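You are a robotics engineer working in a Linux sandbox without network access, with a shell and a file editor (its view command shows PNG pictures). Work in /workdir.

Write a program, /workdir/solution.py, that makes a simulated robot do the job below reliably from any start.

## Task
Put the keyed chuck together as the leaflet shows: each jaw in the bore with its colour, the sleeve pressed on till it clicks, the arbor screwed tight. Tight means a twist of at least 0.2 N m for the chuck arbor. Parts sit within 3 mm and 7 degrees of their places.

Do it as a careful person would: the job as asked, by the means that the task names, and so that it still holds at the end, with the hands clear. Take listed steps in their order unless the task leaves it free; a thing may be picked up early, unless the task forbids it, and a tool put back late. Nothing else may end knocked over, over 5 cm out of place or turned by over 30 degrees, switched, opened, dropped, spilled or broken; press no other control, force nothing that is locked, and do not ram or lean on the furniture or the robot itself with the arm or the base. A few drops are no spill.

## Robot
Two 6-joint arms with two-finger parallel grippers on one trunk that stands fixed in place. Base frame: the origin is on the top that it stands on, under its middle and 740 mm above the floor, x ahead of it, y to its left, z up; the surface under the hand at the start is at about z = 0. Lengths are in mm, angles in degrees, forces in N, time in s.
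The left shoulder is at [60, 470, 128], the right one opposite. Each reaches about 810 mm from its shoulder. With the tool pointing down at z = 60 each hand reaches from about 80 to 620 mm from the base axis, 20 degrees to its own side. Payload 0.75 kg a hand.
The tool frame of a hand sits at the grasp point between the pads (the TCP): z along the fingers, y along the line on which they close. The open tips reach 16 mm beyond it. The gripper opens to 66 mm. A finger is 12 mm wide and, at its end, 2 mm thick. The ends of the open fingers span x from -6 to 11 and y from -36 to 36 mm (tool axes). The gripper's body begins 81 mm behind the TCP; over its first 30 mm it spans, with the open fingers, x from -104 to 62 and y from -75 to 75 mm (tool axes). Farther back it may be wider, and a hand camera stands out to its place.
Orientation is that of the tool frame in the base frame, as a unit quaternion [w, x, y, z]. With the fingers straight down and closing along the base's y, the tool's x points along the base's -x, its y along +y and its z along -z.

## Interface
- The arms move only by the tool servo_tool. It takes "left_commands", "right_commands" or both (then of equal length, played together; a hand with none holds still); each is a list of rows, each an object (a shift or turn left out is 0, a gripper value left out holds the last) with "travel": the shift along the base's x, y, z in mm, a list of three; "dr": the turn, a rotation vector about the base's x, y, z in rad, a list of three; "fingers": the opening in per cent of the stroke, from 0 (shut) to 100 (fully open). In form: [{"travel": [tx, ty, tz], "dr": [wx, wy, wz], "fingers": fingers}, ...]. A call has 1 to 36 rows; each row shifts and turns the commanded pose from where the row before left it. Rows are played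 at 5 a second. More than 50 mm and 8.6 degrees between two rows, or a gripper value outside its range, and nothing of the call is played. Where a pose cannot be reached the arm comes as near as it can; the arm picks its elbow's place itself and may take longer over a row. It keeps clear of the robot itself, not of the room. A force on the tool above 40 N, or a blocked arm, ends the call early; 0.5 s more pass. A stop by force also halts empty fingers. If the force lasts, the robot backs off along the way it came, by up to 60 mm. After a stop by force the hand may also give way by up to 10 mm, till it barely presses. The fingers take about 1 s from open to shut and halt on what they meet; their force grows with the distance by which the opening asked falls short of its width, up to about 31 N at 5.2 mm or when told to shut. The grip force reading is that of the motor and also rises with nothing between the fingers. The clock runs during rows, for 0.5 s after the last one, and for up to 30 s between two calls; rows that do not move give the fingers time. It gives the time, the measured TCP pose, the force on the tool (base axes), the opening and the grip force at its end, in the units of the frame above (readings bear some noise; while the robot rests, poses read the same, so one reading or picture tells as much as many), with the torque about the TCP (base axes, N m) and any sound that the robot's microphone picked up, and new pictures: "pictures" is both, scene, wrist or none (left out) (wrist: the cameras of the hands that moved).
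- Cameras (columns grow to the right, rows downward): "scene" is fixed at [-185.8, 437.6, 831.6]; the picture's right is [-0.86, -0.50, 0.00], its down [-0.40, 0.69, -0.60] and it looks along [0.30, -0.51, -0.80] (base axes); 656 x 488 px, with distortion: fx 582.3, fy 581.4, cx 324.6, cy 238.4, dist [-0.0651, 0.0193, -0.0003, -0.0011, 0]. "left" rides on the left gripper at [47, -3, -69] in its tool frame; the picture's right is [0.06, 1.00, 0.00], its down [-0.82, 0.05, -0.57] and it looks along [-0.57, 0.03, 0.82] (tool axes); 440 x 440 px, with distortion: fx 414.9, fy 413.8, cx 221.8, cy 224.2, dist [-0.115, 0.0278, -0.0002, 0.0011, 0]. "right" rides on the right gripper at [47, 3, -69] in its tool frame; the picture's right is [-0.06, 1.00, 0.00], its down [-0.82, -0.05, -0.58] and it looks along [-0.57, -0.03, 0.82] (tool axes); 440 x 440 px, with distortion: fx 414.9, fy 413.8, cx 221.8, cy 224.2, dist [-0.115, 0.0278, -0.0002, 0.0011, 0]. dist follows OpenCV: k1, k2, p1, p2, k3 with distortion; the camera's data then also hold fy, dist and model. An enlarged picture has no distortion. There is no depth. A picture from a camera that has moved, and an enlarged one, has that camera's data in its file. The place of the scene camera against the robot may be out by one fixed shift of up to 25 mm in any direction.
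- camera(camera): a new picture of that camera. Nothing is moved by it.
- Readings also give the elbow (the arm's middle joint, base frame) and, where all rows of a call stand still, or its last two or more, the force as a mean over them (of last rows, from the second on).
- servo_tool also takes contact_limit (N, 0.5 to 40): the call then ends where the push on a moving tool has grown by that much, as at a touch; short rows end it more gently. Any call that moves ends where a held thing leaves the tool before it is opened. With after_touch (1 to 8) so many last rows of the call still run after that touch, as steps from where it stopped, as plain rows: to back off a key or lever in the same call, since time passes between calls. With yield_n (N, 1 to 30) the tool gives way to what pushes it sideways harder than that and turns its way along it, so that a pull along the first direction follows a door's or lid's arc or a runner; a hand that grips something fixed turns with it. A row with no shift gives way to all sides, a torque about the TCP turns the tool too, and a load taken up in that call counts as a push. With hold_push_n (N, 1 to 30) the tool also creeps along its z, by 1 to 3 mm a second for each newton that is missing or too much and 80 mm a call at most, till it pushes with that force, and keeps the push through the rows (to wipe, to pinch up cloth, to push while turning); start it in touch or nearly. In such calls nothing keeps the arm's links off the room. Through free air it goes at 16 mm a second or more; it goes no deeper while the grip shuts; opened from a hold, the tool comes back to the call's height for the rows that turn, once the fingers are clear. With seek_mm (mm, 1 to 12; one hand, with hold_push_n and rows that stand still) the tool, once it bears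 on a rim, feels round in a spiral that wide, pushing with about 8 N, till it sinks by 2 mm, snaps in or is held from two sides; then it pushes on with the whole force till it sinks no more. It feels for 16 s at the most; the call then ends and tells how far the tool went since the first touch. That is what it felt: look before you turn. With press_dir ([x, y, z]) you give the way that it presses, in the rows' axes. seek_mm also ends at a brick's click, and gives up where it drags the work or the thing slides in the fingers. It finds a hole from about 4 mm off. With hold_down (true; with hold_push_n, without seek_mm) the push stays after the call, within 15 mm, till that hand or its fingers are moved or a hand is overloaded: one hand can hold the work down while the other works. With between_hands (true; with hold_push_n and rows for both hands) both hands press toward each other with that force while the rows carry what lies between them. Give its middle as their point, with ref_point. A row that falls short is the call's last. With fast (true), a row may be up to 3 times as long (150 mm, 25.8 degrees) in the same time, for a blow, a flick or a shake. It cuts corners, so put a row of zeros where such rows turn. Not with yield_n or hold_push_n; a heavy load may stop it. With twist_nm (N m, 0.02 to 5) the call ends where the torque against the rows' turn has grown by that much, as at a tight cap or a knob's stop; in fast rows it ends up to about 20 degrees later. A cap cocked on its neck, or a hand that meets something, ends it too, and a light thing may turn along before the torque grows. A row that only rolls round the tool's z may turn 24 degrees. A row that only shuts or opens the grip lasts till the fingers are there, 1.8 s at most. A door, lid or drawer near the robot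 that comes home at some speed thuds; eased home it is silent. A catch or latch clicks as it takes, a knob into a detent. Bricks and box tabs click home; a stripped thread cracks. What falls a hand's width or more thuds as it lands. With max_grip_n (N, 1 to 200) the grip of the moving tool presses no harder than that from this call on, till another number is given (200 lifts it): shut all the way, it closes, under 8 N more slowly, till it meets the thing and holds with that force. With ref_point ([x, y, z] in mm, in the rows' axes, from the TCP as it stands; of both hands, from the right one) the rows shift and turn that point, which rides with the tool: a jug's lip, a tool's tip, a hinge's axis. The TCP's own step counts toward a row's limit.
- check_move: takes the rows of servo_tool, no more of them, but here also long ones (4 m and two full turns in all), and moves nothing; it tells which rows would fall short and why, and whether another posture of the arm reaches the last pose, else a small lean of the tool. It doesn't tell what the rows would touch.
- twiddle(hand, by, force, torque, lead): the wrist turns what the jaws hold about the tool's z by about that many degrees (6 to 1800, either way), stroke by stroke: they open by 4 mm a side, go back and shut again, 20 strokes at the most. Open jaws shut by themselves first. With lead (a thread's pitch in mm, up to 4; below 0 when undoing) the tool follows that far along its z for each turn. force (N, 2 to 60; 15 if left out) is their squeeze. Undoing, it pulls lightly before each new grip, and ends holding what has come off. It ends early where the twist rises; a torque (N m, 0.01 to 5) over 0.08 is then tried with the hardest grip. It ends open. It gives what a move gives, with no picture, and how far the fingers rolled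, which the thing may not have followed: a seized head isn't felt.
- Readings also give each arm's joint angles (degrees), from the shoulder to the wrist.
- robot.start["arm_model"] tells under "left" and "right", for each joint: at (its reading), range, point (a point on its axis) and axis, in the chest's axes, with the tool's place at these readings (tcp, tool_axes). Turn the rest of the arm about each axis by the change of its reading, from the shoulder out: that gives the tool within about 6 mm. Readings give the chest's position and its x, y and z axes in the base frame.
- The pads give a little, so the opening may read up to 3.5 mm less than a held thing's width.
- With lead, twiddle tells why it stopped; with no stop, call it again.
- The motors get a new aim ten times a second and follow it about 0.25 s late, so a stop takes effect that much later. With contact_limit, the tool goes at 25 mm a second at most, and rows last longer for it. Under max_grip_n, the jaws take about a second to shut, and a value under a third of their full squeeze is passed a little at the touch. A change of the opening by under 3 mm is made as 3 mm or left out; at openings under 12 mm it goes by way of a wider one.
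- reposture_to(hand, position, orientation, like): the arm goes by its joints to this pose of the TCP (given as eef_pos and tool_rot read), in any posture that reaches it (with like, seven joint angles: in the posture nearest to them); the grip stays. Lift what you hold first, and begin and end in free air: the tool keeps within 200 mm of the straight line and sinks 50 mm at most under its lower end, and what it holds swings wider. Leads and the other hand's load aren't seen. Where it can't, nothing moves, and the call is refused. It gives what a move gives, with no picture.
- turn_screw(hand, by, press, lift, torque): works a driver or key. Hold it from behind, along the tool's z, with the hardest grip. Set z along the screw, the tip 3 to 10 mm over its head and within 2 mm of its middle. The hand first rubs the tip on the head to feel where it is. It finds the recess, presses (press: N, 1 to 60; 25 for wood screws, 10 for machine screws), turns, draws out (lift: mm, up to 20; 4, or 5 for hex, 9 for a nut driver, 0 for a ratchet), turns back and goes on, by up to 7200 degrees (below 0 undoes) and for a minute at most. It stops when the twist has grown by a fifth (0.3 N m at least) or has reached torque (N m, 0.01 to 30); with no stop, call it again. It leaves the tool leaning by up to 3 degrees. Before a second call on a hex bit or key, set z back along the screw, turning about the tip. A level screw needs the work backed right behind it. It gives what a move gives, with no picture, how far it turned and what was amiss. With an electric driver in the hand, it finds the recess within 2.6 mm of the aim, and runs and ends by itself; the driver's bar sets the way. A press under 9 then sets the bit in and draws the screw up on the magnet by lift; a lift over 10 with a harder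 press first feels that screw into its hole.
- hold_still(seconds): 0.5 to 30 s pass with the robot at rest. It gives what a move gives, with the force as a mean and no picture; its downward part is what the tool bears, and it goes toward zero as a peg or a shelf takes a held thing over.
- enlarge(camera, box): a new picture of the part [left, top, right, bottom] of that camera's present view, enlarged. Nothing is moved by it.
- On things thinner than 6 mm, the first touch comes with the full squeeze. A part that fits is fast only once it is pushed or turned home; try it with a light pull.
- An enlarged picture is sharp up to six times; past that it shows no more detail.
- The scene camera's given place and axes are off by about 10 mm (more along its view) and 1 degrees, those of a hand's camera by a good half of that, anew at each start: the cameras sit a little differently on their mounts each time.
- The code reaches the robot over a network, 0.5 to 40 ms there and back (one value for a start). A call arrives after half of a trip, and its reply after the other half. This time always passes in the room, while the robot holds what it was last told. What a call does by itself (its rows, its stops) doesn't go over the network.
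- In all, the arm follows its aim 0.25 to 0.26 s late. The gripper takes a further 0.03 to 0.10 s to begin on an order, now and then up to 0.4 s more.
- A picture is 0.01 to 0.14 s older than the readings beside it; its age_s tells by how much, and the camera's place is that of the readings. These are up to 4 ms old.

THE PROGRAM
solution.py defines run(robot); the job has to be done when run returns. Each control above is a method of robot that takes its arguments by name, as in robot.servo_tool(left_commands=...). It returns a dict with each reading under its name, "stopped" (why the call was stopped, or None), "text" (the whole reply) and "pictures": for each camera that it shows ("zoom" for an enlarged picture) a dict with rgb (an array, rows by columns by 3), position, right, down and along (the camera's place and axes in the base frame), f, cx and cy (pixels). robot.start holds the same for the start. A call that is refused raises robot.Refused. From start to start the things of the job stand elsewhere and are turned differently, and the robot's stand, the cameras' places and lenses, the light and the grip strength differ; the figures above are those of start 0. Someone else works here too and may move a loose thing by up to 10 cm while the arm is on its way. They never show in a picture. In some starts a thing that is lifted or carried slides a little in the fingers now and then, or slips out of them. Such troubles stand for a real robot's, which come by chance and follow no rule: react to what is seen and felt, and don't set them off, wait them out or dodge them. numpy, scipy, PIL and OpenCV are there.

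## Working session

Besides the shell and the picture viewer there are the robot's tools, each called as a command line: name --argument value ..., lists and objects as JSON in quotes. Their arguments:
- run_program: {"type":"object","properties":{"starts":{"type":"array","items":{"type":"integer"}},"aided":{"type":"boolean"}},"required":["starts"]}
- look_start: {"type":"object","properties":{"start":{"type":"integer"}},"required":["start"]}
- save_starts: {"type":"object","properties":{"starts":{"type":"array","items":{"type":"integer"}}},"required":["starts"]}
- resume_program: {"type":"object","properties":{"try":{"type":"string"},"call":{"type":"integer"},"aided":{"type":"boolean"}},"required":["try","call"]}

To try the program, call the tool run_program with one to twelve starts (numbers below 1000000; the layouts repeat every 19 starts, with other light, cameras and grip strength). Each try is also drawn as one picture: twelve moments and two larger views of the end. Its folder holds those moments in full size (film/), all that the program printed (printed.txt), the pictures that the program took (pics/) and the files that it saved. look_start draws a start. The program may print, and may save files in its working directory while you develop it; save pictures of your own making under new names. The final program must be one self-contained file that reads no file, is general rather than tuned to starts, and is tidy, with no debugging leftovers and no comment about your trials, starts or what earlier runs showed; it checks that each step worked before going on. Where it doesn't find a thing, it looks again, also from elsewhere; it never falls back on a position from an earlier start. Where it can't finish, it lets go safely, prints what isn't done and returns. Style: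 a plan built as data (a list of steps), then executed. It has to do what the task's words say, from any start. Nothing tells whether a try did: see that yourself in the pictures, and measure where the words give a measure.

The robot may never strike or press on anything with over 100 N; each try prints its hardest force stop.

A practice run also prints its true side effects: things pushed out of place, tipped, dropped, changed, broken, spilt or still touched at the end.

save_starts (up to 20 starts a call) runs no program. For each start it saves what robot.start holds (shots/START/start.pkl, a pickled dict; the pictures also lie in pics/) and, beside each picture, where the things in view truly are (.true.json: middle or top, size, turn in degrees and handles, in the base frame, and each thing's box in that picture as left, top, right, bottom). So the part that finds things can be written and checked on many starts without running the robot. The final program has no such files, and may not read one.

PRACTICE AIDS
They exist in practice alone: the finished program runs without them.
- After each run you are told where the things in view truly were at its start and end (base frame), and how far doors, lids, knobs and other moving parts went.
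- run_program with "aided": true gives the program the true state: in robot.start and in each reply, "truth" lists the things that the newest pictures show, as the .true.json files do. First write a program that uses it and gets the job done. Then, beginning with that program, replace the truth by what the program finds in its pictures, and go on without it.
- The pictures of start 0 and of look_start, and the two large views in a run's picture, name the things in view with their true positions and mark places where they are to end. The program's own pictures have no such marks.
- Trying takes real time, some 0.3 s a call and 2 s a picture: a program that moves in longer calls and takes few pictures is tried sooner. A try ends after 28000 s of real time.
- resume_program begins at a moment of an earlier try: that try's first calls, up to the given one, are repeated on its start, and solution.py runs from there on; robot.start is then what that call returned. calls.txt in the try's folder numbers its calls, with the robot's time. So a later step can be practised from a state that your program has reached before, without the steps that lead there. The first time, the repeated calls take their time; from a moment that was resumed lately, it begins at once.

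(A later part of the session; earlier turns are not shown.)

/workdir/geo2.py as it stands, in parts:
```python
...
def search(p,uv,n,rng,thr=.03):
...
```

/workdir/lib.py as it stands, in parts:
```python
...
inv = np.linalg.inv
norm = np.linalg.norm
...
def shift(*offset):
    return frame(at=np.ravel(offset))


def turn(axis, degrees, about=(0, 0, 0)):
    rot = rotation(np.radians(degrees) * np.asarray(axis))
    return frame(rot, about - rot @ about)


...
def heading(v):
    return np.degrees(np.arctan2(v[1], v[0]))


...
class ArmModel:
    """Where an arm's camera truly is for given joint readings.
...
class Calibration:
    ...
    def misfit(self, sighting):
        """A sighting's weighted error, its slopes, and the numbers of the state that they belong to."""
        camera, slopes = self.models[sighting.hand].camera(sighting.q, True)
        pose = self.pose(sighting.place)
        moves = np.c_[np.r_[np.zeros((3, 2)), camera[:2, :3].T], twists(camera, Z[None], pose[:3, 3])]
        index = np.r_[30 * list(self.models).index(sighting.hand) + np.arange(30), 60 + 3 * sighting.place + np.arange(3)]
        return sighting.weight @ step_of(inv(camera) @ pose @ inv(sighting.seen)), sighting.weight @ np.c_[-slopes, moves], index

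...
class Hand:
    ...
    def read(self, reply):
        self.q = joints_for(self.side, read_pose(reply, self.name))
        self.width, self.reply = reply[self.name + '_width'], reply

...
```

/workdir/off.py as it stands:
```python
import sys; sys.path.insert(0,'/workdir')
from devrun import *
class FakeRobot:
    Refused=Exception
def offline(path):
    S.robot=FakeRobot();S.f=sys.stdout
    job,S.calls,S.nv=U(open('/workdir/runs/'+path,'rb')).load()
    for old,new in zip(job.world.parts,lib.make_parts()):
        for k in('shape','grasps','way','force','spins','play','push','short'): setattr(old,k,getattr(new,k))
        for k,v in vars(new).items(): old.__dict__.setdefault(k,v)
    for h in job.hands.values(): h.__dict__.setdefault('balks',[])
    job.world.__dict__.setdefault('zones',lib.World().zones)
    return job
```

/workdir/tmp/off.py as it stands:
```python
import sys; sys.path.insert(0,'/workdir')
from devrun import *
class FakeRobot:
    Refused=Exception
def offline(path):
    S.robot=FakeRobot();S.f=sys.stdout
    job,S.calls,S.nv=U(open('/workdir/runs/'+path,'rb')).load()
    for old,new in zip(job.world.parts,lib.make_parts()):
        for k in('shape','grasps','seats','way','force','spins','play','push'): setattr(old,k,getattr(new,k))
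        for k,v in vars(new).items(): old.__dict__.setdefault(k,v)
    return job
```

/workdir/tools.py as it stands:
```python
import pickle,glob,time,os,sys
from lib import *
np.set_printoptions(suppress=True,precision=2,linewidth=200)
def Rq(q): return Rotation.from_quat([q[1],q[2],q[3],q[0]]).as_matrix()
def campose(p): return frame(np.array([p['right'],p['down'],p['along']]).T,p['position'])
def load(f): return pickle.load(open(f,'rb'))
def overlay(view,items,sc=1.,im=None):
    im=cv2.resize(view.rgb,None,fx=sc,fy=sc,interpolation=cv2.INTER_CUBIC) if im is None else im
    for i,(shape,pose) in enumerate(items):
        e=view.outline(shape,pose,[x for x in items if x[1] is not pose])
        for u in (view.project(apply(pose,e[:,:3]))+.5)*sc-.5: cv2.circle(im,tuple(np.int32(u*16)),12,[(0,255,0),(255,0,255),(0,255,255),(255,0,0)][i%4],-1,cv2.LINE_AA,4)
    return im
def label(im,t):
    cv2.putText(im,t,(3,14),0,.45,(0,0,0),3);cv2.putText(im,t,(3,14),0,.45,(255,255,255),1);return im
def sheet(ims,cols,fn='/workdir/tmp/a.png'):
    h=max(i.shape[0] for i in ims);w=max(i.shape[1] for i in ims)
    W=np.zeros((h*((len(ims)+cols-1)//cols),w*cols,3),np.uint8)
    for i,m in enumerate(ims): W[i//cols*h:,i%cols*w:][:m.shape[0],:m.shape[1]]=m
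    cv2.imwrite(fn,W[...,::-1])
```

run_program --starts '[62,63,64,65,66,67,68,69,70,71]' --aided true

```text
start 62: the program ran to its end; ended at 1930 s after 551 calls; force stops 0; side effects: none; picture: runs/056_start62/film.png
truly, at the start (base frame, mm): chuck body on its stand middle [179.0, 37.0, 50.0], turned -169.0 degrees; red chuck jaw middle [163.0, 293.0, 36.0], turned -80.0 degrees; yellow chuck jaw middle [173.0, 238.0, 36.0], turned -80.0 degrees; blue chuck jaw middle [183.0, 184.0, 36.0], turned -80.0 degrees; split nut half middle [99.0, 214.0, 14.0], turned -124.0 degrees; split nut half middle [173.0, 138.0, 13.0], turned 66.0 degrees; back ring middle [106.0, -245.0, 20.0], turned -70.0 degrees; knurled sleeve middle [139.0, -112.0, 28.0], turned -44.0 degrees; chuck arbor middle [210.0, -178.0, 39.0], turned 103.0 degrees; chuck leaflet middle [405.0, -8.0, 133.0], turned -79.0 degrees; jaw board middle [129.0, 230.0, 16.0], turned -80.0 degrees; sleeve board middle [127.0, -186.0, 13.0], turned -70.0 degrees
truly, at the end (base frame, mm): chuck body on its stand middle [179.0, 37.0, 50.0], turned -169.0 degrees; back ring middle [179.0, 37.0, 99.0], turned -94.0 degrees; knurled sleeve middle [179.0, 37.0, 76.0], turned 17.0 degrees; chuck arbor middle [179.0, 37.0, 120.0], turned -102.0 degrees; jaw board middle [129.0, 231.0, 16.0], turned -79.0 degrees; sleeve board middle [126.0, -187.0, 13.0], turned -70.0 degrees
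the chuck is assembled

start 63: the program ran to its end; ended at 1388 s after 444 calls; force stops 0; side effects: none; picture: runs/056_start63/film.png
truly, at the start (base frame, mm): chuck body on its stand middle [132.0, 1.0, 50.0], turned -102.0 degrees; red chuck jaw middle [191.0, 301.0, 36.0], turned -81.0 degrees; yellow chuck jaw middle [200.0, 246.0, 36.0], turned -81.0 degrees; blue chuck jaw middle [208.0, 192.0, 36.0], turned -81.0 degrees; split nut half middle [137.0, 134.0, 12.0], turned 169.0 degrees; split nut half middle [140.0, 333.0, 14.0], turned -74.0 degrees; back ring middle [86.0, -255.0, 20.0], turned -104.0 degrees; knurled sleeve middle [44.0, -151.0, 26.0], turned -137.0 degrees; chuck arbor middle [44.0, -303.0, 14.0], turned -123.0 degrees; chuck leaflet middle [409.0, -48.0, 133.0], turned -84.0 degrees; sleeve board middle [136.0, -218.0, 13.0], turned -104.0 degrees; jaw board middle [155.0, 240.0, 16.0], turned -81.0 degrees
truly, at the end (base frame, mm): chuck body on its stand middle [173.0, -39.0, 50.0], turned -106.0 degrees; red chuck jaw middle [191.0, 301.0, 36.0], turned -81.0 degrees; yellow chuck jaw middle [200.0, 246.0, 36.0], turned -81.0 degrees; blue chuck jaw middle [208.0, 192.0, 36.0], turned -81.0 degrees; split nut half middle [137.0, 134.0, 12.0], turned 169.0 degrees; split nut half middle [140.0, 333.0, 14.0], turned -74.0 degrees; back ring middle [86.0, -255.0, 20.0], turned -104.0 degrees; knurled sleeve middle [44.0, -151.0, 26.0], turned -137.0 degrees; chuck arbor middle [44.0, -303.0, 14.0], turned -123.0 degrees; jaw board middle [155.0, 240.0, 16.0], turned -81.0 degrees; sleeve board middle [136.0, -218.0, 13.0], turned -104.0 degrees; chuck leaflet middle [409.0, -48.0, 133.0], turned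 -84.0 degrees
red jaw: the red jaw was not found on the table
red jaw: the red jaw is not on the chuck
red jaw: the red jaw was not found on the table
red jaw: the red jaw is not on the chuck
red jaw: the red jaw was not found on the table
red jaw: the red jaw is not on the chuck
red jaw: the red jaw was not found on the table
not done: red jaw, yellow jaw, blue jaw, first nut half, second nut half, closing of the nut, sleeve, click of the sleeve, back ring, arbor, tightening of the arbor

start 64: the program ran to its end; ended at 1696 s after 751 calls; force stops 0; side effects: none; picture: runs/056_start64/film.png
truly, at the start (base frame, mm): chuck body on its stand middle [130.0, 24.0, 50.0], turned 117.0 degrees; red chuck jaw middle [137.0, 316.0, 36.0], turned -62.0 degrees; yellow chuck jaw middle [163.0, 267.0, 36.0], turned -62.0 degrees; blue chuck jaw middle [188.0, 219.0, 36.0], turned -62.0 degrees; split nut half middle [131.0, 149.0, 13.0], turned -5.0 degrees; split nut half middle [83.0, 190.0, 14.0], turned 117.0 degrees; back ring middle [95.0, -231.0, 20.0], turned -81.0 degrees; knurled sleeve middle [160.0, -126.0, 28.0], turned 6.0 degrees; chuck arbor middle [10.0, -201.0, 12.0], turned 176.0 degrees; chuck leaflet middle [403.0, 36.0, 133.0], turned -97.0 degrees; sleeve board middle [127.0, -177.0, 13.0], turned -81.0 degrees; jaw board middle [123.0, 246.0, 16.0], turned -62.0 degrees
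truly, at the end (base frame, mm): chuck body on its stand middle [181.0, 49.0, 50.0], turned 116.0 degrees; back ring middle [181.0, 49.0, 99.0], turned -106.0 degrees; knurled sleeve middle [181.0, 49.0, 76.0], turned 65.0 degrees; chuck arbor middle [181.0, 49.0, 120.0], turned -99.0 degrees; jaw board middle [123.0, 246.0, 16.0], turned -62.0 degrees; sleeve board middle [127.0, -177.0, 13.0], turned -81.0 degrees
red jaw: the left arm was stopped: stopped in row 9 (left hand): the held thing left the tool; the commanded pose is now the measured one
red jaw: the red jaw cannot be fitted as it is held
yellow jaw: the left arm was stopped: stopped in row 8 (left hand): the held thing left the tool; the commanded pose is now the measured one
arbor: the fingers did not close properly on the arbor
the chuck is assembled

start 65: the program ran to its end; ended at 1240 s after 522 calls; force stops 0; side effects: none; picture: runs/056_start65/film.png
truly, at the start (base frame, mm): chuck body on its stand middle [147.0, 44.0, 50.0], turned -147.0 degrees; red chuck jaw middle [211.0, 294.0, 36.0], turned -92.0 degrees; yellow chuck jaw middle [210.0, 239.0, 36.0], turned -92.0 degrees; blue chuck jaw middle [208.0, 184.0, 36.0], turned -92.0 degrees; split nut half middle [77.0, 292.0, 14.0], turned 22.0 degrees; split nut half middle [159.0, 288.0, 14.0], turned -108.0 degrees; back ring middle [100.0, -249.0, 20.0], turned -94.0 degrees; knurled sleeve middle [178.0, -148.0, 28.0], turned 154.0 degrees; chuck arbor middle [42.0, -318.0, 13.0], turned 30.0 degrees; chuck leaflet middle [408.0, -48.0, 133.0], turned -82.0 degrees; jaw board middle [165.0, 240.0, 16.0], turned -92.0 degrees; sleeve board middle [143.0, -203.0, 13.0], turned -94.0 degrees
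truly, at the end (base frame, mm): chuck body on its stand middle [147.0, 44.0, 50.0], turned -148.0 degrees; back ring middle [146.0, 44.0, 99.0], turned -93.0 degrees; knurled sleeve middle [147.0, 44.0, 76.0], turned -130.0 degrees; chuck arbor middle [147.0, 44.0, 120.0], turned -6.0 degrees; jaw board middle [164.0, 241.0, 16.0], turned -92.0 degrees; sleeve board middle [143.0, -203.0, 13.0], turned -94.0 degrees; chuck leaflet middle [408.0, -48.0, 133.0], turned -82.0 degrees
the chuck is assembled

start 66: the program ran to its end; ended at 2033 s after 586 calls; force stops 0; side effects: none; picture: runs/056_start66/film.png
truly, at the start (base frame, mm): chuck body on its stand middle [172.0, 23.0, 50.0], turned -62.0 degrees; red chuck jaw middle [184.0, 296.0, 36.0], turned -95.0 degrees; yellow chuck jaw middle [180.0, 241.0, 36.0], turned -95.0 degrees; blue chuck jaw middle [175.0, 186.0, 36.0], turned -95.0 degrees; split nut half middle [35.0, 244.0, 12.0], turned 160.0 degrees; split nut half middle [132.0, 204.0, 14.0], turned 0.0 degrees; back ring middle [124.0, -229.0, 20.0], turned -100.0 degrees; knurled sleeve middle [176.0, -110.0, 28.0], turned 84.0 degrees; chuck arbor middle [6.0, -202.0, 13.0], turned 50.0 degrees; chuck leaflet middle [404.0, 92.0, 133.0], turned -93.0 degrees; sleeve board middle [171.0, -189.0, 13.0], turned -100.0 degrees; jaw board middle [135.0, 245.0, 16.0], turned -95.0 degrees
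truly, at the end (base frame, mm): chuck body on its stand middle [172.0, 23.0, 50.0], turned -62.0 degrees; back ring middle [172.0, 23.0, 99.0], turned -94.0 degrees; knurled sleeve middle [172.0, 23.0, 76.0], turned -166.0 degrees; chuck arbor middle [172.0, 23.0, 120.0], turned -108.0 degrees; jaw board middle [135.0, 245.0, 16.0], turned -95.0 degrees; sleeve board middle [171.0, -189.0, 13.0], turned -100.0 degrees; chuck leaflet middle [415.0, 64.0, 133.0], turned -96.0 degrees
the chuck is assembled

start 67: the program ran to its end; ended at 1679 s after 726 calls; force stops 0; side effects: none; picture: runs/056_start67/film.png
truly, at the start (base frame, mm): chuck body on its stand middle [188.0, -25.0, 50.0], turned 165.0 degrees; red chuck jaw middle [202.0, 210.0, 36.0], turned -99.0 degrees; yellow chuck jaw middle [194.0, 155.0, 36.0], turned -99.0 degrees; blue chuck jaw middle [186.0, 101.0, 36.0], turned -99.0 degrees; split nut half middle [139.0, 288.0, 5.0], turned -106.0 degrees; split nut half middle [29.0, 113.0, 12.0], turned -130.0 degrees; back ring middle [82.0, -294.0, 20.0], turned -87.0 degrees; knurled sleeve middle [163.0, -152.0, 28.0], turned 57.0 degrees; chuck arbor middle [147.0, -334.0, 22.0], turned -72.0 degrees; chuck leaflet middle [411.0, 50.0, 133.0], turned -84.0 degrees; jaw board middle [149.0, 162.0, 16.0], turned -99.0 degrees; sleeve board middle [120.0, -244.0, 13.0], turned -87.0 degrees
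truly, at the end (base frame, mm): chuck body on its stand middle [245.0, -38.0, 50.0], turned 163.0 degrees; red chuck jaw middle [242.0, -50.0, 56.0], turned 27.0 degrees; yellow chuck jaw middle [258.0, -35.0, 56.0], turned 13.0 degrees; blue chuck jaw middle [237.0, -29.0, 56.0], turned 168.0 degrees; split nut half middle [233.0, -35.0, 67.0], turned 163.0 degrees; split nut half middle [257.0, -42.0, 67.0], turned -17.0 degrees; back ring middle [245.0, -38.0, 99.0], turned -16.0 degrees; knurled sleeve middle [245.0, -38.0, 76.0], turned 177.0 degrees; chuck arbor middle [245.0, -38.0, 120.0], turned -76.0 degrees; sleeve board middle [120.0, -244.0, 13.0], turned -87.0 degrees; jaw board middle [149.0, 165.0, 16.0], turned -98.0 degrees; chuck leaflet middle [411.0, 50.0, 133.0], turned -84.0 degrees
second nut half: the second nut half does not come to lie so that it can be fitted
the chuck is assembled

start 68: the program ran to its end; ended at 1905 s after 535 calls; force stops 0; side effects: none; picture: runs/056_start68/film.png
truly, at the start (base frame, mm): chuck body on its stand middle [181.0, 43.0, 50.0], turned -39.0 degrees; red chuck jaw middle [185.0, 296.0, 36.0], turned -95.0 degrees; yellow chuck jaw middle [180.0, 241.0, 36.0], turned -95.0 degrees; blue chuck jaw middle [175.0, 186.0, 36.0], turned -95.0 degrees; split nut half middle [128.0, 337.0, 13.0], turned 18.0 degrees; split nut half middle [45.0, 246.0, 13.0], turned 108.0 degrees; back ring middle [54.0, -237.0, 20.0], turned -110.0 degrees; knurled sleeve middle [51.0, -151.0, 28.0], turned -54.0 degrees; chuck arbor middle [120.0, -249.0, 22.0], turned 88.0 degrees; chuck leaflet middle [399.0, 2.0, 133.0], turned -84.0 degrees; jaw board middle [136.0, 245.0, 16.0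], turned -95.0 degrees; sleeve board middle [108.0, -205.0, 13.0], turned -110.0 degrees
truly, at the end (base frame, mm): chuck body on its stand middle [181.0, 43.0, 50.0], turned -39.0 degrees; back ring middle [181.0, 43.0, 99.0], turned -79.0 degrees; knurled sleeve middle [181.0, 43.0, 76.0], turned -60.0 degrees; chuck arbor middle [181.0, 43.0, 120.0], turned -81.0 degrees; jaw board middle [135.0, 246.0, 16.0], turned -95.0 degrees; sleeve board middle [108.0, -205.0, 13.0], turned -110.0 degrees
the chuck is assembled

start 69: the program ran to its end; ended at 1126 s after 498 calls; force stops 0; side effects: none; picture: runs/056_start69/film.png
truly, at the start (base frame, mm): chuck body on its stand middle [188.0, 10.0, 50.0], turned -9.0 degrees; red chuck jaw middle [210.0, 253.0, 36.0], turned -83.0 degrees; yellow chuck jaw middle [217.0, 198.0, 36.0], turned -83.0 degrees; blue chuck jaw middle [223.0, 143.0, 36.0], turned -83.0 degrees; split nut half middle [98.0, 167.0, 14.0], turned -23.0 degrees; split nut half middle [131.0, 289.0, 11.0], turned 112.0 degrees; back ring middle [116.0, -224.0, 20.0], turned -92.0 degrees; knurled sleeve middle [175.0, -118.0, 28.0], turned 173.0 degrees; chuck arbor middle [216.0, -288.0, 14.0], turned -97.0 degrees; chuck leaflet middle [401.0, -13.0, 133.0], turned -92.0 degrees; jaw board middle [172.0, 193.0, 16.0], turned -83.0 degrees; sleeve board middle [158.0, -178.0, 13.0], turned -92.0 degrees
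truly, at the end (base frame, mm): chuck body on its stand middle [188.0, 10.0, 50.0], turned -9.0 degrees; red chuck jaw middle [190.0, 23.0, 56.0], turned 87.0 degrees; blue chuck jaw middle [197.0, 2.0, 56.0], turned 84.0 degrees; split nut half middle [200.0, 8.0, 67.0], turned -9.0 degrees; split nut half middle [175.0, 12.0, 67.0], turned 173.0 degrees; back ring middle [187.0, 10.0, 99.0], turned -98.0 degrees; knurled sleeve middle [188.0, 10.0, 76.0], turned -70.0 degrees; chuck arbor middle [188.0, 10.0, 120.0], turned -89.0 degrees; jaw board middle [172.0, 193.0, 16.0], turned -83.0 degrees; sleeve board middle [158.0, -178.0, 13.0], turned -92.0 degrees
the chuck is assembled

start 70: the program did not end by itself; ended at 121 s after 59 calls; force stops 0; side effects: none; picture: runs/056_start70/film.png
truly, at the start (base frame, mm): chuck body on its stand middle [163.0, 1.0, 50.0], turned -157.0 degrees; red chuck jaw middle [168.0, 278.0, 36.0], turned -83.0 degrees; yellow chuck jaw middle [175.0, 223.0, 36.0], turned -83.0 degrees; blue chuck jaw middle [181.0, 169.0, 36.0], turned -83.0 degrees; split nut half middle [109.0, 293.0, 14.0], turned -148.0 degrees; split nut half middle [80.0, 203.0, 14.0], turned -47.0 degrees; back ring middle [39.0, -267.0, 20.0], turned -77.0 degrees; knurled sleeve middle [81.0, -167.0, 28.0], turned -170.0 degrees; chuck arbor middle [117.0, -281.0, 22.0], turned -159.0 degrees; chuck leaflet middle [379.0, 44.0, 133.0], turned -86.0 degrees; jaw board middle [130.0, 218.0, 16.0], turned -83.0 degrees; sleeve board middle [67.0, -211.0, 13.0], turned -77.0 degrees
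truly, at the end (base frame, mm): chuck body on its stand middle [163.0, 1.0, 50.0], turned -157.0 degrees; red chuck jaw middle [168.0, 278.0, 36.0], turned -83.0 degrees; yellow chuck jaw middle [175.0, 223.0, 36.0], turned -83.0 degrees; blue chuck jaw middle [181.0, 169.0, 36.0], turned -83.0 degrees; split nut half middle [109.0, 293.0, 14.0], turned -148.0 degrees; split nut half middle [80.0, 203.0, 14.0], turned -47.0 degrees; back ring middle [39.0, -267.0, 20.0], turned -77.0 degrees; knurled sleeve middle [81.0, -167.0, 28.0], turned -170.0 degrees; chuck arbor middle [117.0, -281.0, 22.0], turned -159.0 degrees; jaw board middle [130.0, 218.0, 16.0], turned -83.0 degrees; chuck leaflet middle [379.0, 44.0, 133.0], turned -86.0 degrees; sleeve board middle [67.0, -211.0, 13.0], turned -77.0 degrees

start 71: the program ran to its end; ended at 1192 s after 518 calls; force stops 0; side effects: none; picture: runs/056_start71/film.png
truly, at the start (base frame, mm): chuck body on its stand middle [186.0, 7.0, 50.0], turned 79.0 degrees; red chuck jaw middle [211.0, 252.0, 36.0], turned -110.0 degrees; yellow chuck jaw middle [192.0, 200.0, 36.0], turned -110.0 degrees; blue chuck jaw middle [173.0, 149.0, 36.0], turned -110.0 degrees; split nut half middle [216.0, 297.0, 12.0], turned 83.0 degrees; split nut half middle [80.0, 296.0, 13.0], turned -109.0 degrees; back ring middle [119.0, -232.0, 20.0], turned -93.0 degrees; knurled sleeve middle [68.0, -165.0, 28.0], turned 10.0 degrees; chuck arbor middle [171.0, -270.0, 22.0], turned 105.0 degrees; chuck leaflet middle [398.0, 72.0, 133.0], turned -93.0 degrees; sleeve board middle [161.0, -186.0, 13.0], turned -93.0 degrees; jaw board middle [150.0, 216.0, 16.0], turned -110.0 degrees
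truly, at the end (base frame, mm): chuck body on its stand middle [185.0, 7.0, 50.0], turned 78.0 degrees; back ring middle [186.0, 7.0, 99.0], turned -90.0 degrees; knurled sleeve middle [185.0, 7.0, 76.0], turned 31.0 degrees; chuck arbor middle [185.0, 7.0, 120.0], turned -102.0 degrees; jaw board middle [148.0, 219.0, 16.0], turned -110.0 degrees; sleeve board middle [161.0, -186.0, 13.0], turned -93.0 degrees; chuck leaflet middle [398.0, 72.0, 133.0], turned -93.0 degrees
the chuck is assembled
```

```bash
cd /workdir; tail -3 runs/056_start70/out.txt | cut -c1-200; cat runs/056_start70/printed.txt | tail -5; dmesg 2>/dev/null | tail -3; cat /sys/fs/cgroup/memory.events /sys/fs/cgroup/memory.peak /sys/fs/cgroup/memory.max 2>/dev/null; head -75 runs/056_start63/out.txt | cut -c1-150
```

```text
[59 121s]    found JAW 0.76 [171. 280.  35.] t0; 0.26 [286. 165.  11.] t87; 0.23 [283. 201.  12.] t105;
[59 121s]    found JAW 0.72 [178. 225.  35.] t1; 0.19 [ 75. 303.   7.] t85; 0.15 [ 75. 212.   5.] t89;
[59 121s]    found JAW 0.75 [185. 170.  35.] t0; 0.26 [286. 165.  11.] t87; 0.23 [283. 201.  12.] t105;
[0 0s] STEP survey of the table real1
[0 0s] CHECKPOINT 0
[0 0s] survey cpu2
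[12 23s] fingers 0.86 [ 0.15  0.1  -0.24  2.16  2.41  5.47]
[12 23s] measure left cpu2
[12 23s]    find_body 5 0.80 [154.1   9.2  -8.6] t4@-134 x-101
[12 23s]    new place 0 [154.1   9.2  -8.6] t4@-134 x-101
[12 23s]    fit see_body BODY v[5] sh0.80 p0.91 n526 d[ 0.  0. -0.] r[ 0. -0. -0.]
[12 23s] flat LEAFLET 0.64 [401.1  15.9   1.7] t0@-83 x-83
[14 28s]    fit see_body BODY v[6] sh0.80 p0.98 n508 d[-0.8 -1.   2.7] r[-0.3  0.3  0.6]
[14 28s]    fit see_body BODY v[6] sh0.80 p0.98 n509 d[-0.  -0.   0.1] r[-0.  0.  0.]
[16 34s]    fit see_body BODY v[7] sh0.07 p0.02 n509 d[-5.2 -6.2  3.3] r[ 0.1  0.  -0.9]
[16 34s]    find_body 7 0.82 [168.3 -34.8  -1.8] t1@-80 x-106
[16 34s]    surprise 8.06
[16 34s]    fit see_body BODY v[7] sh0.68 p0.91 n483 d[ 0.2  0.1 -0.2] r[ 0.1  0.1 -0.1]
[18 37s]    fit see_body BODY v[8] sh0.64 p0.98 n497 d[ 7.8 -7.8  8.6] r[-0.4  0.5 -2.7]
[18 37s]    surprise 7.82
[18 37s]    fit see_body BODY v[8] sh0.37 p0.81 n499 d[ 0.  -0.1  0.1] r[-0.  0. -0.]
[20 40s]    fit see_body BODY v[9] sh0.82 p0.98 n518 d[-0.5 -2.8  1.4] r[ 0.9  0.8 -1.3]
[20 40s]    surprise 4.30
[20 40s]    fit see_body BODY v[9] sh0.78 p0.98 n519 d[ 0.5 -0.9  0.1] r[ 0.1  0.1 -0.1]
[20 40s] find_board left cpu5
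[20 40s] flat JAW_BOARD 0.58 [184.5 232.5  -8.3] t1@109 x-80
[20 40s]    new place 1 [184.5 232.5  -8.3] t1@109 x-80
[31 60s] fingers 0.86 [  0.16  -0.03  -0.3  -10.26  -3.8   11.72]
[31 60s] measure right cpu7
[31 60s]    find_body 14 0.74 [176.  -37.5   7. ] t2@143 x-107
[31 60s]    new place 2 [176.  -37.5   7. ] t2@143 x-107
[31 60s]    fit see_body BODY v[14] sh0.73 p0.99 n536 d[ 0. -0.  0.] r[-0. -0.  0.]
[31 60s] flat LEAFLET 0.52 [404.1  18.4   0.8] t0@-15 x-83
[33 65s]    fit see_body BODY v[15] sh0.68 p0.88 n513 d[-2.  -6.1  4. ] r[ 0.2 -0.1 -0.2]
[33 65s]    fit see_body BODY v[15] sh0.68 p0.88 n513 d[-0.1 -0.2  0.2] r[-0.  0. -0.]
[35 68s]    fit see_body BODY v[16] sh0.77 p0.98 n493 d[ 4.9 -1.9  0.2] r[ 0.6  0.4 -0.2]
[35 68s]    fit see_body BODY v[16] sh0.76 p0.98 n491 d[ 0.1 -0.1  0.1] r[ 0.1  0.1 -0. ]
[37 74s]    fit see_body BODY v[17] sh0.72 p0.91 n501 d[-0.3 -1.1  1.2] r[-0.3  0.  -0.1]
[37 74s]    fit see_body BODY v[17] sh0.71 p0.91 n500 d[ 0.1 -0.1  0.2] r[-0. -0. -0.]
[39 76s]    fit see_body BODY v[18] sh0.74 p0.98 n512 d[ 0.3 -0.7 -0.6] r[-0.1 -0.3  0. ]
[39 76s]    fit see_body BODY v[18] sh0.73 p0.98 n513 d[ 0.1 -0.2 -0.1] r[-0. -0.  0.]
[39 76s] find_board right cpu10
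[39 76s] flat SLEEVE_BOARD 0.85 [ 133.1 -216.6    0.9] t0@90 x-104
[39 76s]    new place 3 [ 133.1 -216.6    0.9] t0@90 x-104
[42 88s]    fit see_body BODY v[19] sh0.14 p0.02 n517 d[-6.  -2.3  2.2] r[-0.7  0.5 -0.5]
[42 88s]    find_body 19 0.81 [202.5 -26.2  -1.3] t1@-111 x-108
[42 88s]    fit see_body BODY v[19] sh0.80 p0.98 n485 d[ 0.1  0.3 -0.2] r[ 0.1 -0.1 -0.1]
[45 97s]    fit see_body BODY v[20] sh0.75 p0.98 n493 d[ 0.2 -0.2  0.7] r[0.1 0.1 0.1]
[45 97s]    fit see_body BODY v[20] sh0.75 p0.98 n492 d[ 0.1 -0.   0.2] r[0. 0. 0.]
[45 97s] flat LEAFLET 0.76 [420.6 -14.4   0.7] t0@-85 x-86
[45 97s] STEP search for the parts real71
[45 97s] CHECKPOINT 45
[45 97s] find_parts cpu15
[45 97s] scan left   cpu15
[58 117s]    fit check_board JAW_BOARD v[21, 22, 23, 24, 25, 26] sh0.69 p0.50 n669 d[-1.9  8.7 -0.3] r[-0.  -0.  -0.2]
[58 117s]    found JAW 0.74 [218. 300.  37.] t0; 0.17 [ 93. 367.  23.] t99; 0.08 [246. 311.   7.] t80;
[58 117s]    found JAW 0.67 [224. 245.  33.] t1; 0.14 [162. 344.  11.] t84; 0.13 [173. 135.   9.] t78;
[58 117s]    found JAW 0.80 [230. 190.  35.] t0; 0.28 [317.  96.  18.] t92; 0.17 [ 93. 367.  23.] t99;
[58 117s]    found HALF 0.60 [168. 335.  13.] t2; 0.53 [157. 137.  13.] t11; 0.12 [222. 307.  11.] t9;
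[58 117s]    found HALF 0.53 [157. 137.  13.] t11; 0.12 [ 87. 319.   7.] t26; 0.12 [222. 307.  11.] t9;
[58 117s] scan right   cpu51
[71 139s]    fit check_board SLEEVE_BOARD v[27, 28, 29, 30, 31, 32] sh0.48 p0.50 n584 d[ 8.4 -2.2 -0.3] r[ 0.   0.  -0.1]
[71 139s]    found SLEEVE 0.66 [  55. -145.   25.] t15; 0.13 [ 118. -404.   39.] t91; 0.13 [   6. -401.   26.] t90;
[71 139s]    found RING 0.66 [  92. -251.   18.] t1; 0.14 [  41. -315.    6.] t17; 0.13 [ 190. -243.   12.] t3;
[71 139s]    found ARBOR 0.67 [  49. -298.   14.] t87; 0.25 [  32. -315.   15.] t87; 0.11 [ 178. -109.   15.] t93;
[71 139s] STEP red jaw real394
[71 139s] CHECKPOINT 71
[71 139s] install  cpu64
[71 139s] fetch red jaw cpu64
[71 139s] locate red jaw cpu64
[76 181s]    fit check_board JAW_BOARD v[33, 34] sh0.48 p0.50 n387 d[ -0.8 -13.8   1.7] r[-0.  -0.  -1.1]
[76 181s]    found JAW 0.38 [219. 283.  36.] t1;
[76 181s]    found JAW 0.36 [217. 284.  36.] t4; 0.18 [206. 319.  18.] t89;
[80 202s]    fit check_board JAW_BOARD v[35, 36] sh0.29 p0.50 n303 d[-13.1  -1.7   1.4] r[-0.  -0.  -1.4]
[80 202s]    found JAW 0.21 [231. 283.  35.] t6;
[80 202s]    found JAW 0.21 [231. 284.  35.] t6; 0.17 [219. 285.  36.] t1;
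[80 202s] scan left    cpu70
[104 247s]    fit check_board JAW_BOARD v[37, 38, 39, 40, 41, 42, 43, 44, 45, 46, 47, 48] sh0.56 p0.50 n1395 d[ 0.3 -0.6 -0.4] r[ 0.  -0.   0.3]
```

```bash
cd /workdir; sed -n 90,160p src/d_model.py; python - <<'E'
from tools import *
for n in range(1,24):
    v=load(f'runs/056_start63/v{n:03d}.pkl');print(n,v['call'],[(t['centre'][:2],t['yaw']) for t in v['truth'] if 'body' in t['name']],end='; ')
E
```

```text
        """The joint readings that put the camera at a pose; for a stack of poses, to within half a degree."""
        true = joints_for(self.side, inv(self.base()) @ camera @ inv(self.lens()))
        q = true - self.errors[0] - self.errors[1] * np.radians(true - self.MIDDLE)
        return true - (self.causes(q) * self.errors[:3]).sum(0) if exact else q


Sighting = collections.namedtuple('Sighting', 'hand q place seen weight')


class Calibration:
    """Fits both arms' models, and the places of things that stand flat on the table, to all sightings of them."""
    JITTER = np.r_[[np.radians(.12)] * 3, .3, .3, .3]

    def __init__(self, models):
        self.models, self.places, self.sightings, self.doubt = models, [], [], None

    def new_place(self, pose):
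        self.places.append(np.array([*pose[:2, 3], heading(pose[:3, 0])]))
        return len(self.places) - 1

    def pose(self, place):
        x, y, yaw = self.places[place]
        return shift(x, y, 0) @ turn(Z, yaw)

    def sighting(self, view, match, place):
        seen = inv(view.pose) @ match.pose
        rot, at = seen[:3, :3], seen[:3, 3]
        carry = np.block([[rot, np.zeros((3, 3))], [np.cross(at, rot.T).T, rot]])
        doubt = carry @ inv(match.information / 6 + np.diag([10, 10, 10, 1e-3, 1e-3, 1e-3])) @ carry.T + np.diag(self.JITTER ** 2)
        return Sighting(view.hand.name, view.q, place, seen, np.linalg.cholesky(inv(doubt)).T)

    def misfit(self, sighting):
        """A sighting's weighted error, its slopes, and the numbers of the state that they belong to."""
        camera, slopes = self.models[sighting.hand].camera(sighting.q, True)
        pose = self.pose(sighting.place)
        moves = np.c_[np.r_[np.zeros((3, 2)), camera[:2, :3].T], twists(camera, Z[None], pose[:3, 3])]
        index = np.r_[30 * list(self.models).index(sighting.hand) + np.arange(30), 60 + 3 * sighting.place + np.arange(3)]
        return sighting.weight @ step_of(inv(camera) @ pose @ inv(sighting.seen)), sighting.weight @ np.c_[-slopes, moves], index

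    def surprise(self, sighting):
        """By how many standard deviations a new sighting differs from what is expected."""
        error, slopes, index = self.misfit(sighting)
        return np.sqrt(error @ np.linalg.solve(slopes @ self.doubt[np.ix_(index, index)] @ slopes.T + np.eye(6), error))

    def add(self, sighting):
        self.sightings.append(sighting)
        self.solve()

    def solve(self):
        hands = list(self.models)
        for _ in range(3):
            state = np.concatenate([self.models[hand].errors.ravel() for hand in hands] + self.places)
            prior = np.r_[np.tile(ArmModel.SPREAD, 2) ** -2., np.zeros(3 * len(self.places))]
            normal, push = np.diag(prior + 1e-6), -prior * state
            for sighting in self.sightings:
                error, slopes, index = self.misfit(sighting)
                trust = 1 / np.sqrt(1 + error @ error / 16)
                normal[np.ix_(index, index)] += trust * slopes.T @ slopes
                push[index] -= trust * slopes.T @ error
            self.doubt = inv(normal)
            state = state + self.doubt @ push
            for i, hand in enumerate(hands):
                self.models[hand].errors = state[30 * i:30 * i + 30].reshape(5, 6)
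            self.places = list(state[60:].reshape(-1, 3))
1 4 [([132.0, 1.0], -102.0)]; 2 6 [([132.0, 1.0], -102.0)]; 3 8 [([132.0, 1.0], -102.0)]; 4 10 [([132.0, 1.0], -102.0)]; 5 12 [([132.0, 1.0], -102.0)]; 6 14 [([132.0, 1.0], -102.0)]; 7 16 [([173.0, -39.0], -106.0)]; 8 18 [([173.0, -39.0], -106.0)]; 9 20 [([173.0, -39.0], -106.0)]; 10 23 [([173.0, -39.0], -106.0)]; 11 25 [([173.0, -39.0], -106.0)]; 12 27 [([173.0, -39.0], -106.0)]; 13 29 [([173.0, -39.0], -106.0)]; 14 31 [([173.0, -39.0], -106.0)]; 15 33 [([173.0, -39.0], -106.0)]; 16 35 [([173.0, -39.0], -106.0)]; 17 37 [([173.0, -39.0], -106.0)]; 18 39 [([173.0, -39.0], -106.0)]; 19 42 [([173.0, -39.0], -106.0)]; 20 45 [([173.0, -39.0], -106.0)]; 21 48 [([173.0, -39.0], -106.0)]; 22 50 [([173.0, -39.0], -106.0)]; 23 52 [([173.0, -39.0], -106.0)]; 
```

```bash
cd /workdir; grep -h "surprise" runs/04[689]_*/out.txt runs/05[06]_*/out.txt | awk '{printf "%s:%s ", substr($1,2), $4}' | fold -w 200; echo; cat > an41.py <<'E'
from off import *
from lib import *
import re
for d in sorted(glob.glob('runs/056_*')+glob.glob('runs/050_*')+glob.glob('runs/046_*')):
    cks=sorted(int(re.search(r'ck_(\d+)',f)[1]) for f in glob.glob(d+'/ck_[0-9]*.pkl'))
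    c=offline(d[5:]+f'/ck_{cks[1]}.pkl').calibration
    print(d[5:],end=' ')
    for h in c.models:
        print('| prior %.1f'%norm(c.models[h].errors.ravel()/ArmModel.SPREAD),*[f'{s.place}:{norm(c.misfit(s)[0]):.0f}' for s in c.sightings if s.hand==h],end=' ')
    print()
E
python an41.py
```

```text
16:27.80 18:14.37 344:4.12 396:4.05 20:29.26 569:53.27 16:8.06 18:7.82 20:4.30 256:29.60 258:29.30 356:38.99 358:28.92 42:7.01 45:69.36 127:24.23 524:53.32 677:51.17 16:20.61 
046_start1 | prior 1.4 0:1 0:0 0:0 0:1 0:0 1:1 1:0 1:0 1:0 2:0 | prior 2.1 2:1 2:0 2:0 2:1 2:0 3:0 3:0 3:0 3:0 2:1 
046_start2 | prior 2.4 0:1 0:0 0:0 0:1 0:0 1:0 1:0 1:1 1:0 2:0 | prior 2.0 2:1 2:1 2:0 2:1 2:1 3:0 3:0 3:0 3:1 2:1 
046_start3 | prior 1.8 0:1 0:1 0:0 0:1 0:1 1:0 1:0 1:1 1:1 2:1 | prior 2.3 2:1 2:1 2:1 2:1 2:1 3:1 3:1 3:0 3:0 2:1 
046_start4 | prior 2.1 0:1 0:0 1:1 1:1 1:0 2:0 2:0 2:0 2:0 3:0 | prior 3.1 3:0 3:0 3:0 3:1 3:1 4:0 4:0 4:0 4:0 3:1 
046_start5 | prior 2.4 0:1 0:1 0:0 0:1 0:0 1:1 1:1 1:0 1:1 2:1 | prior 1.7 2:1 2:1 2:0 2:0 2:0 3:0 3:0 3:0 3:0 2:0 
046_start6 | prior 1.9 0:1 0:0 1:0 1:1 2:0 2:0 2:0 2:1 3:0 | prior 2.2 3:1 3:1 3:0 3:1 3:0 4:0 4:0 4:0 4:1 3:0 
050_start38 | prior 1.5 0:1 0:0 0:0 0:0 0:0 1:1 1:1 1:0 1:1 2:0 | prior 1.9 2:1 2:0 2:0 2:1 2:0 3:1 3:0 3:0 3:0 2:0 
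050_start46 | prior 2.0 0:1 0:1 0:1 0:0 1:1 2:1 2:1 2:1 2:1 3:1 | prior 2.8 3:1 3:1 3:1 3:1 3:1 4:0 4:0 4:0 4:0 3:0 
050_start50 | prior 2.8 0:1 0:0 0:1 0:1 0:1 1:1 1:0 1:1 1:0 2:1 | prior 2.4 2:1 2:1 2:0 2:1 2:1 3:0 3:0 3:0 3:0 2:1 
050_start51 | prior 2.5 0:1 0:1 0:0 0:1 0:0 1:1 1:1 1:0 1:0 2:1 | prior 2.2 2:1 2:0 2:1 2:1 2:0 3:0 3:0 3:0 3:1 2:1 
050_start52 | prior 1.8 0:1 0:0 0:1 0:1 0:1 1:0 1:1 1:1 1:0 2:0 | prior 1.7 2:1 2:1 2:0 2:1 2:1 3:0 3:0 3:0 3:0 2:1 
050_start55 | prior 2.5 0:0 0:1 0:1 0:0 0:0 1:1 1:1 1:1 1:1 2:1 | prior 1.8 2:1 2:1 2:0 2:0 2:1 3:1 3:0 3:0 3:0 2:0 
050_start56 | prior 1.7 0:1 0:1 0:1 0:1 0:1 1:0 1:0 1:0 1:1 2:1 | prior 2.9 2:1 2:0 2:0 2:0 2:0 3:0 3:0 3:0 3:0 2:0 
050_start57 | prior 2.4 0:1 0:0 0:0 0:0 0:0 1:1 1:1 1:1 1:1 2:1 | prior 1.4 2:1 2:0 2:1 2:1 2:0 3:0 3:0 3:0 3:0 2:1 
056_start62 | prior 1.8 0:0 0:1 0:0 0:1 0:1 1:1 1:1 1:0 1:1 2:1 | prior 1.9 2:1 2:1 2:1 2:0 2:0 3:0 3:0 3:0 3:0 2:1 
056_start63 | prior 7.5 0:10 0:4 0:4 0:7 0:3 1:1 1:2 1:3 1:3 2:1 | prior 2.9 2:1 2:1 2:1 2:1 2:1 3:1 3:1 3:1 3:1 2:1 
056_start64 | prior 3.5 0:2 0:1 0:1 0:2 0:1 1:1 1:1 1:1 1:1 2:2 | prior 3.4 2:2 2:1 2:1 2:2 2:1 3:1 3:1 3:1 3:1 4:0 
056_start65 | prior 1.5 0:1 0:0 0:1 0:0 0:0 1:1 1:1 1:1 1:1 2:0 | prior 2.2 2:1 2:1 2:1 2:1 2:0 3:0 3:1 3:0 3:1 2:0 
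056_start66 | prior 2.0 0:1 0:1 0:0 0:1 0:1 1:0 1:1 1:0 1:1 2:1 | prior 1.9 2:1 2:1 2:1 2:0 2:0 3:0 3:0 3:0 3:0 2:1 
056_start67 | prior 2.6 0:0 0:0 1:0 1:1 1:0 2:0 2:0 2:0 2:0 3:0 | prior 2.1 3:1 3:0 3:1 3:1 3:1 4:0 4:0 4:0 4:0 3:1 
056_start68 | prior 1.6 0:1 0:0 0:1 0:1 0:1 1:1 1:0 1:0 1:0 2:1 | prior 2.2 2:1 2:1 2:1 2:0 2:1 3:0 3:0 3:0 3:0 2:0 
056_start69 | prior 2.3 0:1 0:0 0:1 0:0 0:0 1:0 1:0 1:1 1:1 2:0 | prior 3.0 2:1 2:1 2:0 2:1 2:1 3:0 3:0 3:0 3:0 2:0 
056_start70 | prior 2.2 0:1 0:0 0:1 0:0 0:1 1:1 1:0 1:0 1:0 2:0 | prior 1.8 2:1 2:0 2:0 2:0 2:0 3:0 3:0 3:0 3:0 2:1 
056_start71 | prior 2.5 0:1 0:0 0:1 0:1 0:1 1:0 1:1 1:0 1:0 2:0 | prior 2.0 2:0 2:0 2:0 2:0 2:1 3:0 3:0 3:0 3:0 2:0 
```

```bash
cd /workdir; python - <<'E'
from tools import *
for d in sorted(glob.glob('runs/04[689]_*')+glob.glob('runs/05[06]_*')):
    last={};ev=[]
    for n in sorted(glob.glob(d+'/v*.pkl')):
        v=load(n)
        for t in v['truth'] or []:
            k=t['name']
            if 'leaflet' in k or 'board' in k:
                c=np.array(t['centre'][:2])
                if k in last and np.linalg.norm(c-last[k][0])>1.5: ev.append(f"{k[:7]} {last[k][1]}-{v['call']} {(c-last[k][0]).round()}")
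                last[k]=c,v['call']
    if ev: print(d[5:],*ev,sep=' | ')
E
grep -n "surprise [0-9][0-9]" runs/056_*/out.txt | cut -c1-80;  W=170 ./s 056_start66 "STEP\|TROUBLE\|MOVE\|orbit\|!!"
```

```text
049_start16 | chuck l 182-187 [ 2. -1.]
049_start17 | sleeve  467-473 [-1.  3.]
050_start38 | jaw boa 178-191 [-3. -7.]
050_start57 | jaw boa 183-196 [-1. -5.]
056_start64 | chuck l 110-112 [9. 2.]
056_start66 | chuck l 191-193 [ 8. -3.] | chuck l 193-202 [ 3. -1.] | chuck l 212-215 [  0. -24.]
056_start67 | jaw boa 158-169 [0. 2.]
056_start71 | jaw boa 154-160 [-1.  2.]
runs/056_start63/out.txt:156:[256 805s]    surprise 29.60
runs/056_start63/out.txt:161:[258 817s]    surprise 29.30
runs/056_start63/out.txt:222:[356 1151s]    surprise 38.99
runs/056_start63/out.txt:227:[358 1161s]    surprise 28.92
runs/056_start64/out.txt:44:[45 99s]    surprise 69.36
runs/056_start64/out.txt:128:[127 291s]    surprise 24.23
runs/056_start64/out.txt:1257:[524 1167s]    surprise 53.32
runs/056_start64/out.txt:1667:[677 1472s]    surprise 51.17
runs/056_start67/out.txt:14:[16 30s]    surprise 20.61
== runs/056_start66
1:[0 0s] STEP survey of the table real1
43:[46 99s] STEP search for the parts real77
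58:[72 140s] STEP red jaw real416
65:[77 182s]    MOVE 1.1 left [181.  296.1  67. ] lean0@-11 y82 w 9 rest None from [181.  296.1   9. ] t0@-11 x-98
174:[108 286s] STEP yellow jaw real522
181:[112 304s]    MOVE 7.2 left [178.  246.3  65.8] lean45@76 y166 w 9 rest None from [176.7 241.2   9. ] t0@-23 x-94
290:[144 422s] STEP blue jaw real638
297:[148 438s]    MOVE 8.0 left [171.5 191.1  69.5] lean22@95 y-175 w 9 rest None from [171.9 186.    9. ] t0@-67 x5
406:[179 556s] STEP first nut half real747
415:[183 579s]    MOVE 15.5 left [ 45.  263.2  32.1] lean28@7 y84 w 3.80 rest [285.7 377.5  24.5] t90@30 x30 from [ 42.7 239.5  16.6] t43@176 x160
457:[204 669s]    MOVE 5.9 left [299.8 382.   27.1] lean53@21 y-60 w 49 rest None from [285.  374.2  24.4] t90@30 x119
592:[232 798s] STEP second nut half real1034
600:[236 826s]    MOVE 4.6 left [124.1 203.   27.4] lean23@-0 y90 w 49 rest None from [115.9 203.    8.9] t0@22 x-0
735:[268 954s] STEP closing of the nut real1176
823:[272 984s]    orbit left [171.   25.8  79.7] lean20@60 y150 .. [172.6  24.2  79.7] lean20@28 y118
913:[287 1052s] STEP sleeve real1281
920:[292 1096s]    MOVE 1.0 right [ 173.3 -113.7   43.2] lean22@-88 y2 w 55 rest None from [ 173.2 -110.3    8.9] t0@39 x2
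1025:[323 1222s] STEP click of the sleeve real1419
1034:[339 1259s]   !!  heard: snap
1050:[346 1275s] STEP back ring real1456
1058:[350 1290s]    MOVE 4.0 right [ 125.9 -229.7   34. ] lean15@-17 y73 w 32 rest None from [ 122.2 -228.6   17. ] t0@105 x133
1159:[376 1371s] STEP arbor real1540
1166:[380 1386s]    MOVE 16.5 right [   7.5 -221.1   30.7] lean40@-40 y50 w 16 rest [ 137.  -330.    12.8] t90@-0 x180 from [ -18.  -228.3   13. ] t90@50 x141
1207:[409 1488s]    MOVE 4.1 right [ 164.3 -347.1   19.8] lean30@1 y-89 w 26 rest None from [ 138.4 -347.7   12.7] t90@1 x92
1344:[454 1636s] STEP tightening of the arbor real1767
1362:[458 1648s]    orbit left [169.6  26.3 126.4] lean30@78 y168 .. [172.6  19.6 126.4] lean30@-32 y58
1413:[570 2003s]   !! stopped in row 4 (left hand): the torque grew by the amount asked; the commanded pose is now the measured one
1417:[576 2011s]   !! stopped in row 3 (left hand): the torque grew by the amount asked; the commanded pose is now the measured one
```

```bash
cd /workdir; grep -n "def leaflet_shape" -A16 src/b_shapes.py; cat > an42.py <<'E'
from off import *
from lib import *
import re
for d in sorted(glob.glob('runs/056_*')+glob.glob('runs/050_*')+glob.glob('runs/04[689]_*')):
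    cks=sorted(int(re.search(r'ck_(\d+)',f)[1]) for f in glob.glob(d+'/ck_[0-9]*.pkl'))
    P=offline(d[5:]+f'/ck_{cks[1]}.pkl').world.fixed['leaflet'][1]
    t=[t for n in(3,5,12) for t in load(d+f'/v{n:03d}.pkl')['truth'] if 'leaflet' in t['name']][0]
    T=shift(*t['centre'][:2],0)@turn(Z,t['yaw']);o=inv(T)@P
    print(d[5:],o[:3,3].round().tolist(),round(heading(o[:3,0])),re.findall(r'LEAFLET (\S+)',open(d+'/out.txt').read())[-1],end=' | ')
print(t)
E
python an42.py
```

```text
210:def leaflet_shape():
211-    foot, knee = np.array([(-210, -96, 0), (210, -96, 0)]), 60 * np.array([0, .577, 1])
212-    solid = Wedge([((0, -1, .577), foot[0]), (-X, -255 * X), (X, 255 * X), (Z, 265 * Z), (Y, 97 * Y), (-Z, foot[0])])
213-    return Shape([line(*foot, 5), *(line(end, end + knee, 5) for end in foot)], [], [solid], (0, -96, 0), 400)
214-
215-
216-def finger_corners(width, depth, side):
217-    """The four corners of a finger's cross-section at a depth behind its tip."""
218-    inner, outer = width / 2 + .07 * depth, width / 2 + min(.25 + .376 * depth, 24)
219-    return np.array([(x, side * y, TIP - depth) for x in (-5.2 - .287 * depth, 5.2 + .228 * depth) for y in (inner, outer)])
220-
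221-
222-def fingers_shape(width):
223-    curves, solids = [], []
224-    for side in (1, -1):
225-        near, middle, far = (finger_corners(width, depth, side) for depth in (0, 30, 50))
226-        curves += [line(near[0], near[2], .8), line(near[0], far[0], 1.5), line(near[3], middle[3], 1.5)]
046_start1 [2.0, 1.0, 1.0] -1 0.93 | 046_start2 [-5.0, 13.0, -1.0] 1 0.88 | 046_start3 [27.0, -1.0, 2.0] -1 0.71 | 046_start4 [-4.0, -1.0, 3.0] 0 0.94 | 046_start5 [-1.0, -0.0, 0.0] 1 0.96 | 046_start6 [-29.0, 3.0, 1.0] 0 0.78 | 048_start10 [4.0, -2.0, 2.0] -1 0.95 | 048_start11 [-1.0, -1.0, 2.0] 0 0.93 | 048_start12 [1.0, -1.0, 1.0] 0 0.96 | 048_start7 [-1.0, -2.0, 2.0] 0 0.95 | 048_start8 [-36.0, 0.0, 1.0] -1 0.72 | 048_start9 [67.0, -2.0, -0.0] 0 0.70 | 049_start13 [-0.0, 5.0, 3.0] 0 0.97 | 049_start14 [54.0, 0.0, 1.0] 0 0.68 | 049_start15 [-0.0, 1.0, 2.0] -1 0.96 | 049_start16 [12.0, -3.0, -2.0] -1 0.89 | 049_start17 [-0.0, 8.0, -2.0] -1 0.93 | 049_start18 [-2.0, 4.0, -2.0] 0 0.95 | 050_start38 [-4.0, 3.0, -2.0] 0 0.92 | 050_start46 [-48.0, 2.0, 2.0] 0 0.66 | 050_start50 [0.0, -1.0, 2.0] 0 0.95 | 050_start51 [-1.0, 5.0, -1.0] 0 0.96 | 050_start52 [59.0, 0.0, 1.0] 0 0.65 | 050_start55 [-1.0, 7.0, -2.0] -1 0.93 | 050_start56 [-1.0, 3.0, 3.0] 0 0.94 | 050_start57 [-1.0, 3.0, -0.0] 0 0.89 | 056_start62 [6.0, -3.0, 3.0] 1 0.91 | 056_start63 [-32.0, 15.0, 1.0] -2 0.76 | 056_start64 [50.0, 24.0, -0.0] -3 0.44 | 056_start65 [-50.0, 0.0, 1.0] -1 0.71 | 056_start66 [109.0, -1.0, -0.0] 0 0.67 | 056_start67 [2.0, -1.0, 2.0] -1 0.93 | 056_start68 [-1.0, -2.0, 1.0] 0 0.94 | 056_start69 [1.0, -1.0, 2.0] 0 0.95 | 056_start70 [-0.0, 4.0, 2.0] 0 0.96 | 056_start71 [57.0, 2.0, -0.0] 0 0.70 | {'name': 'chuck leaflet', 'centre': [398.0, 72.0, 133.0], 'size': [420.0, 193.0, 265.0], 'yaw': -93.0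, 'tilt': 0, 'foot_top_z': [0.0, 265.0]}
```

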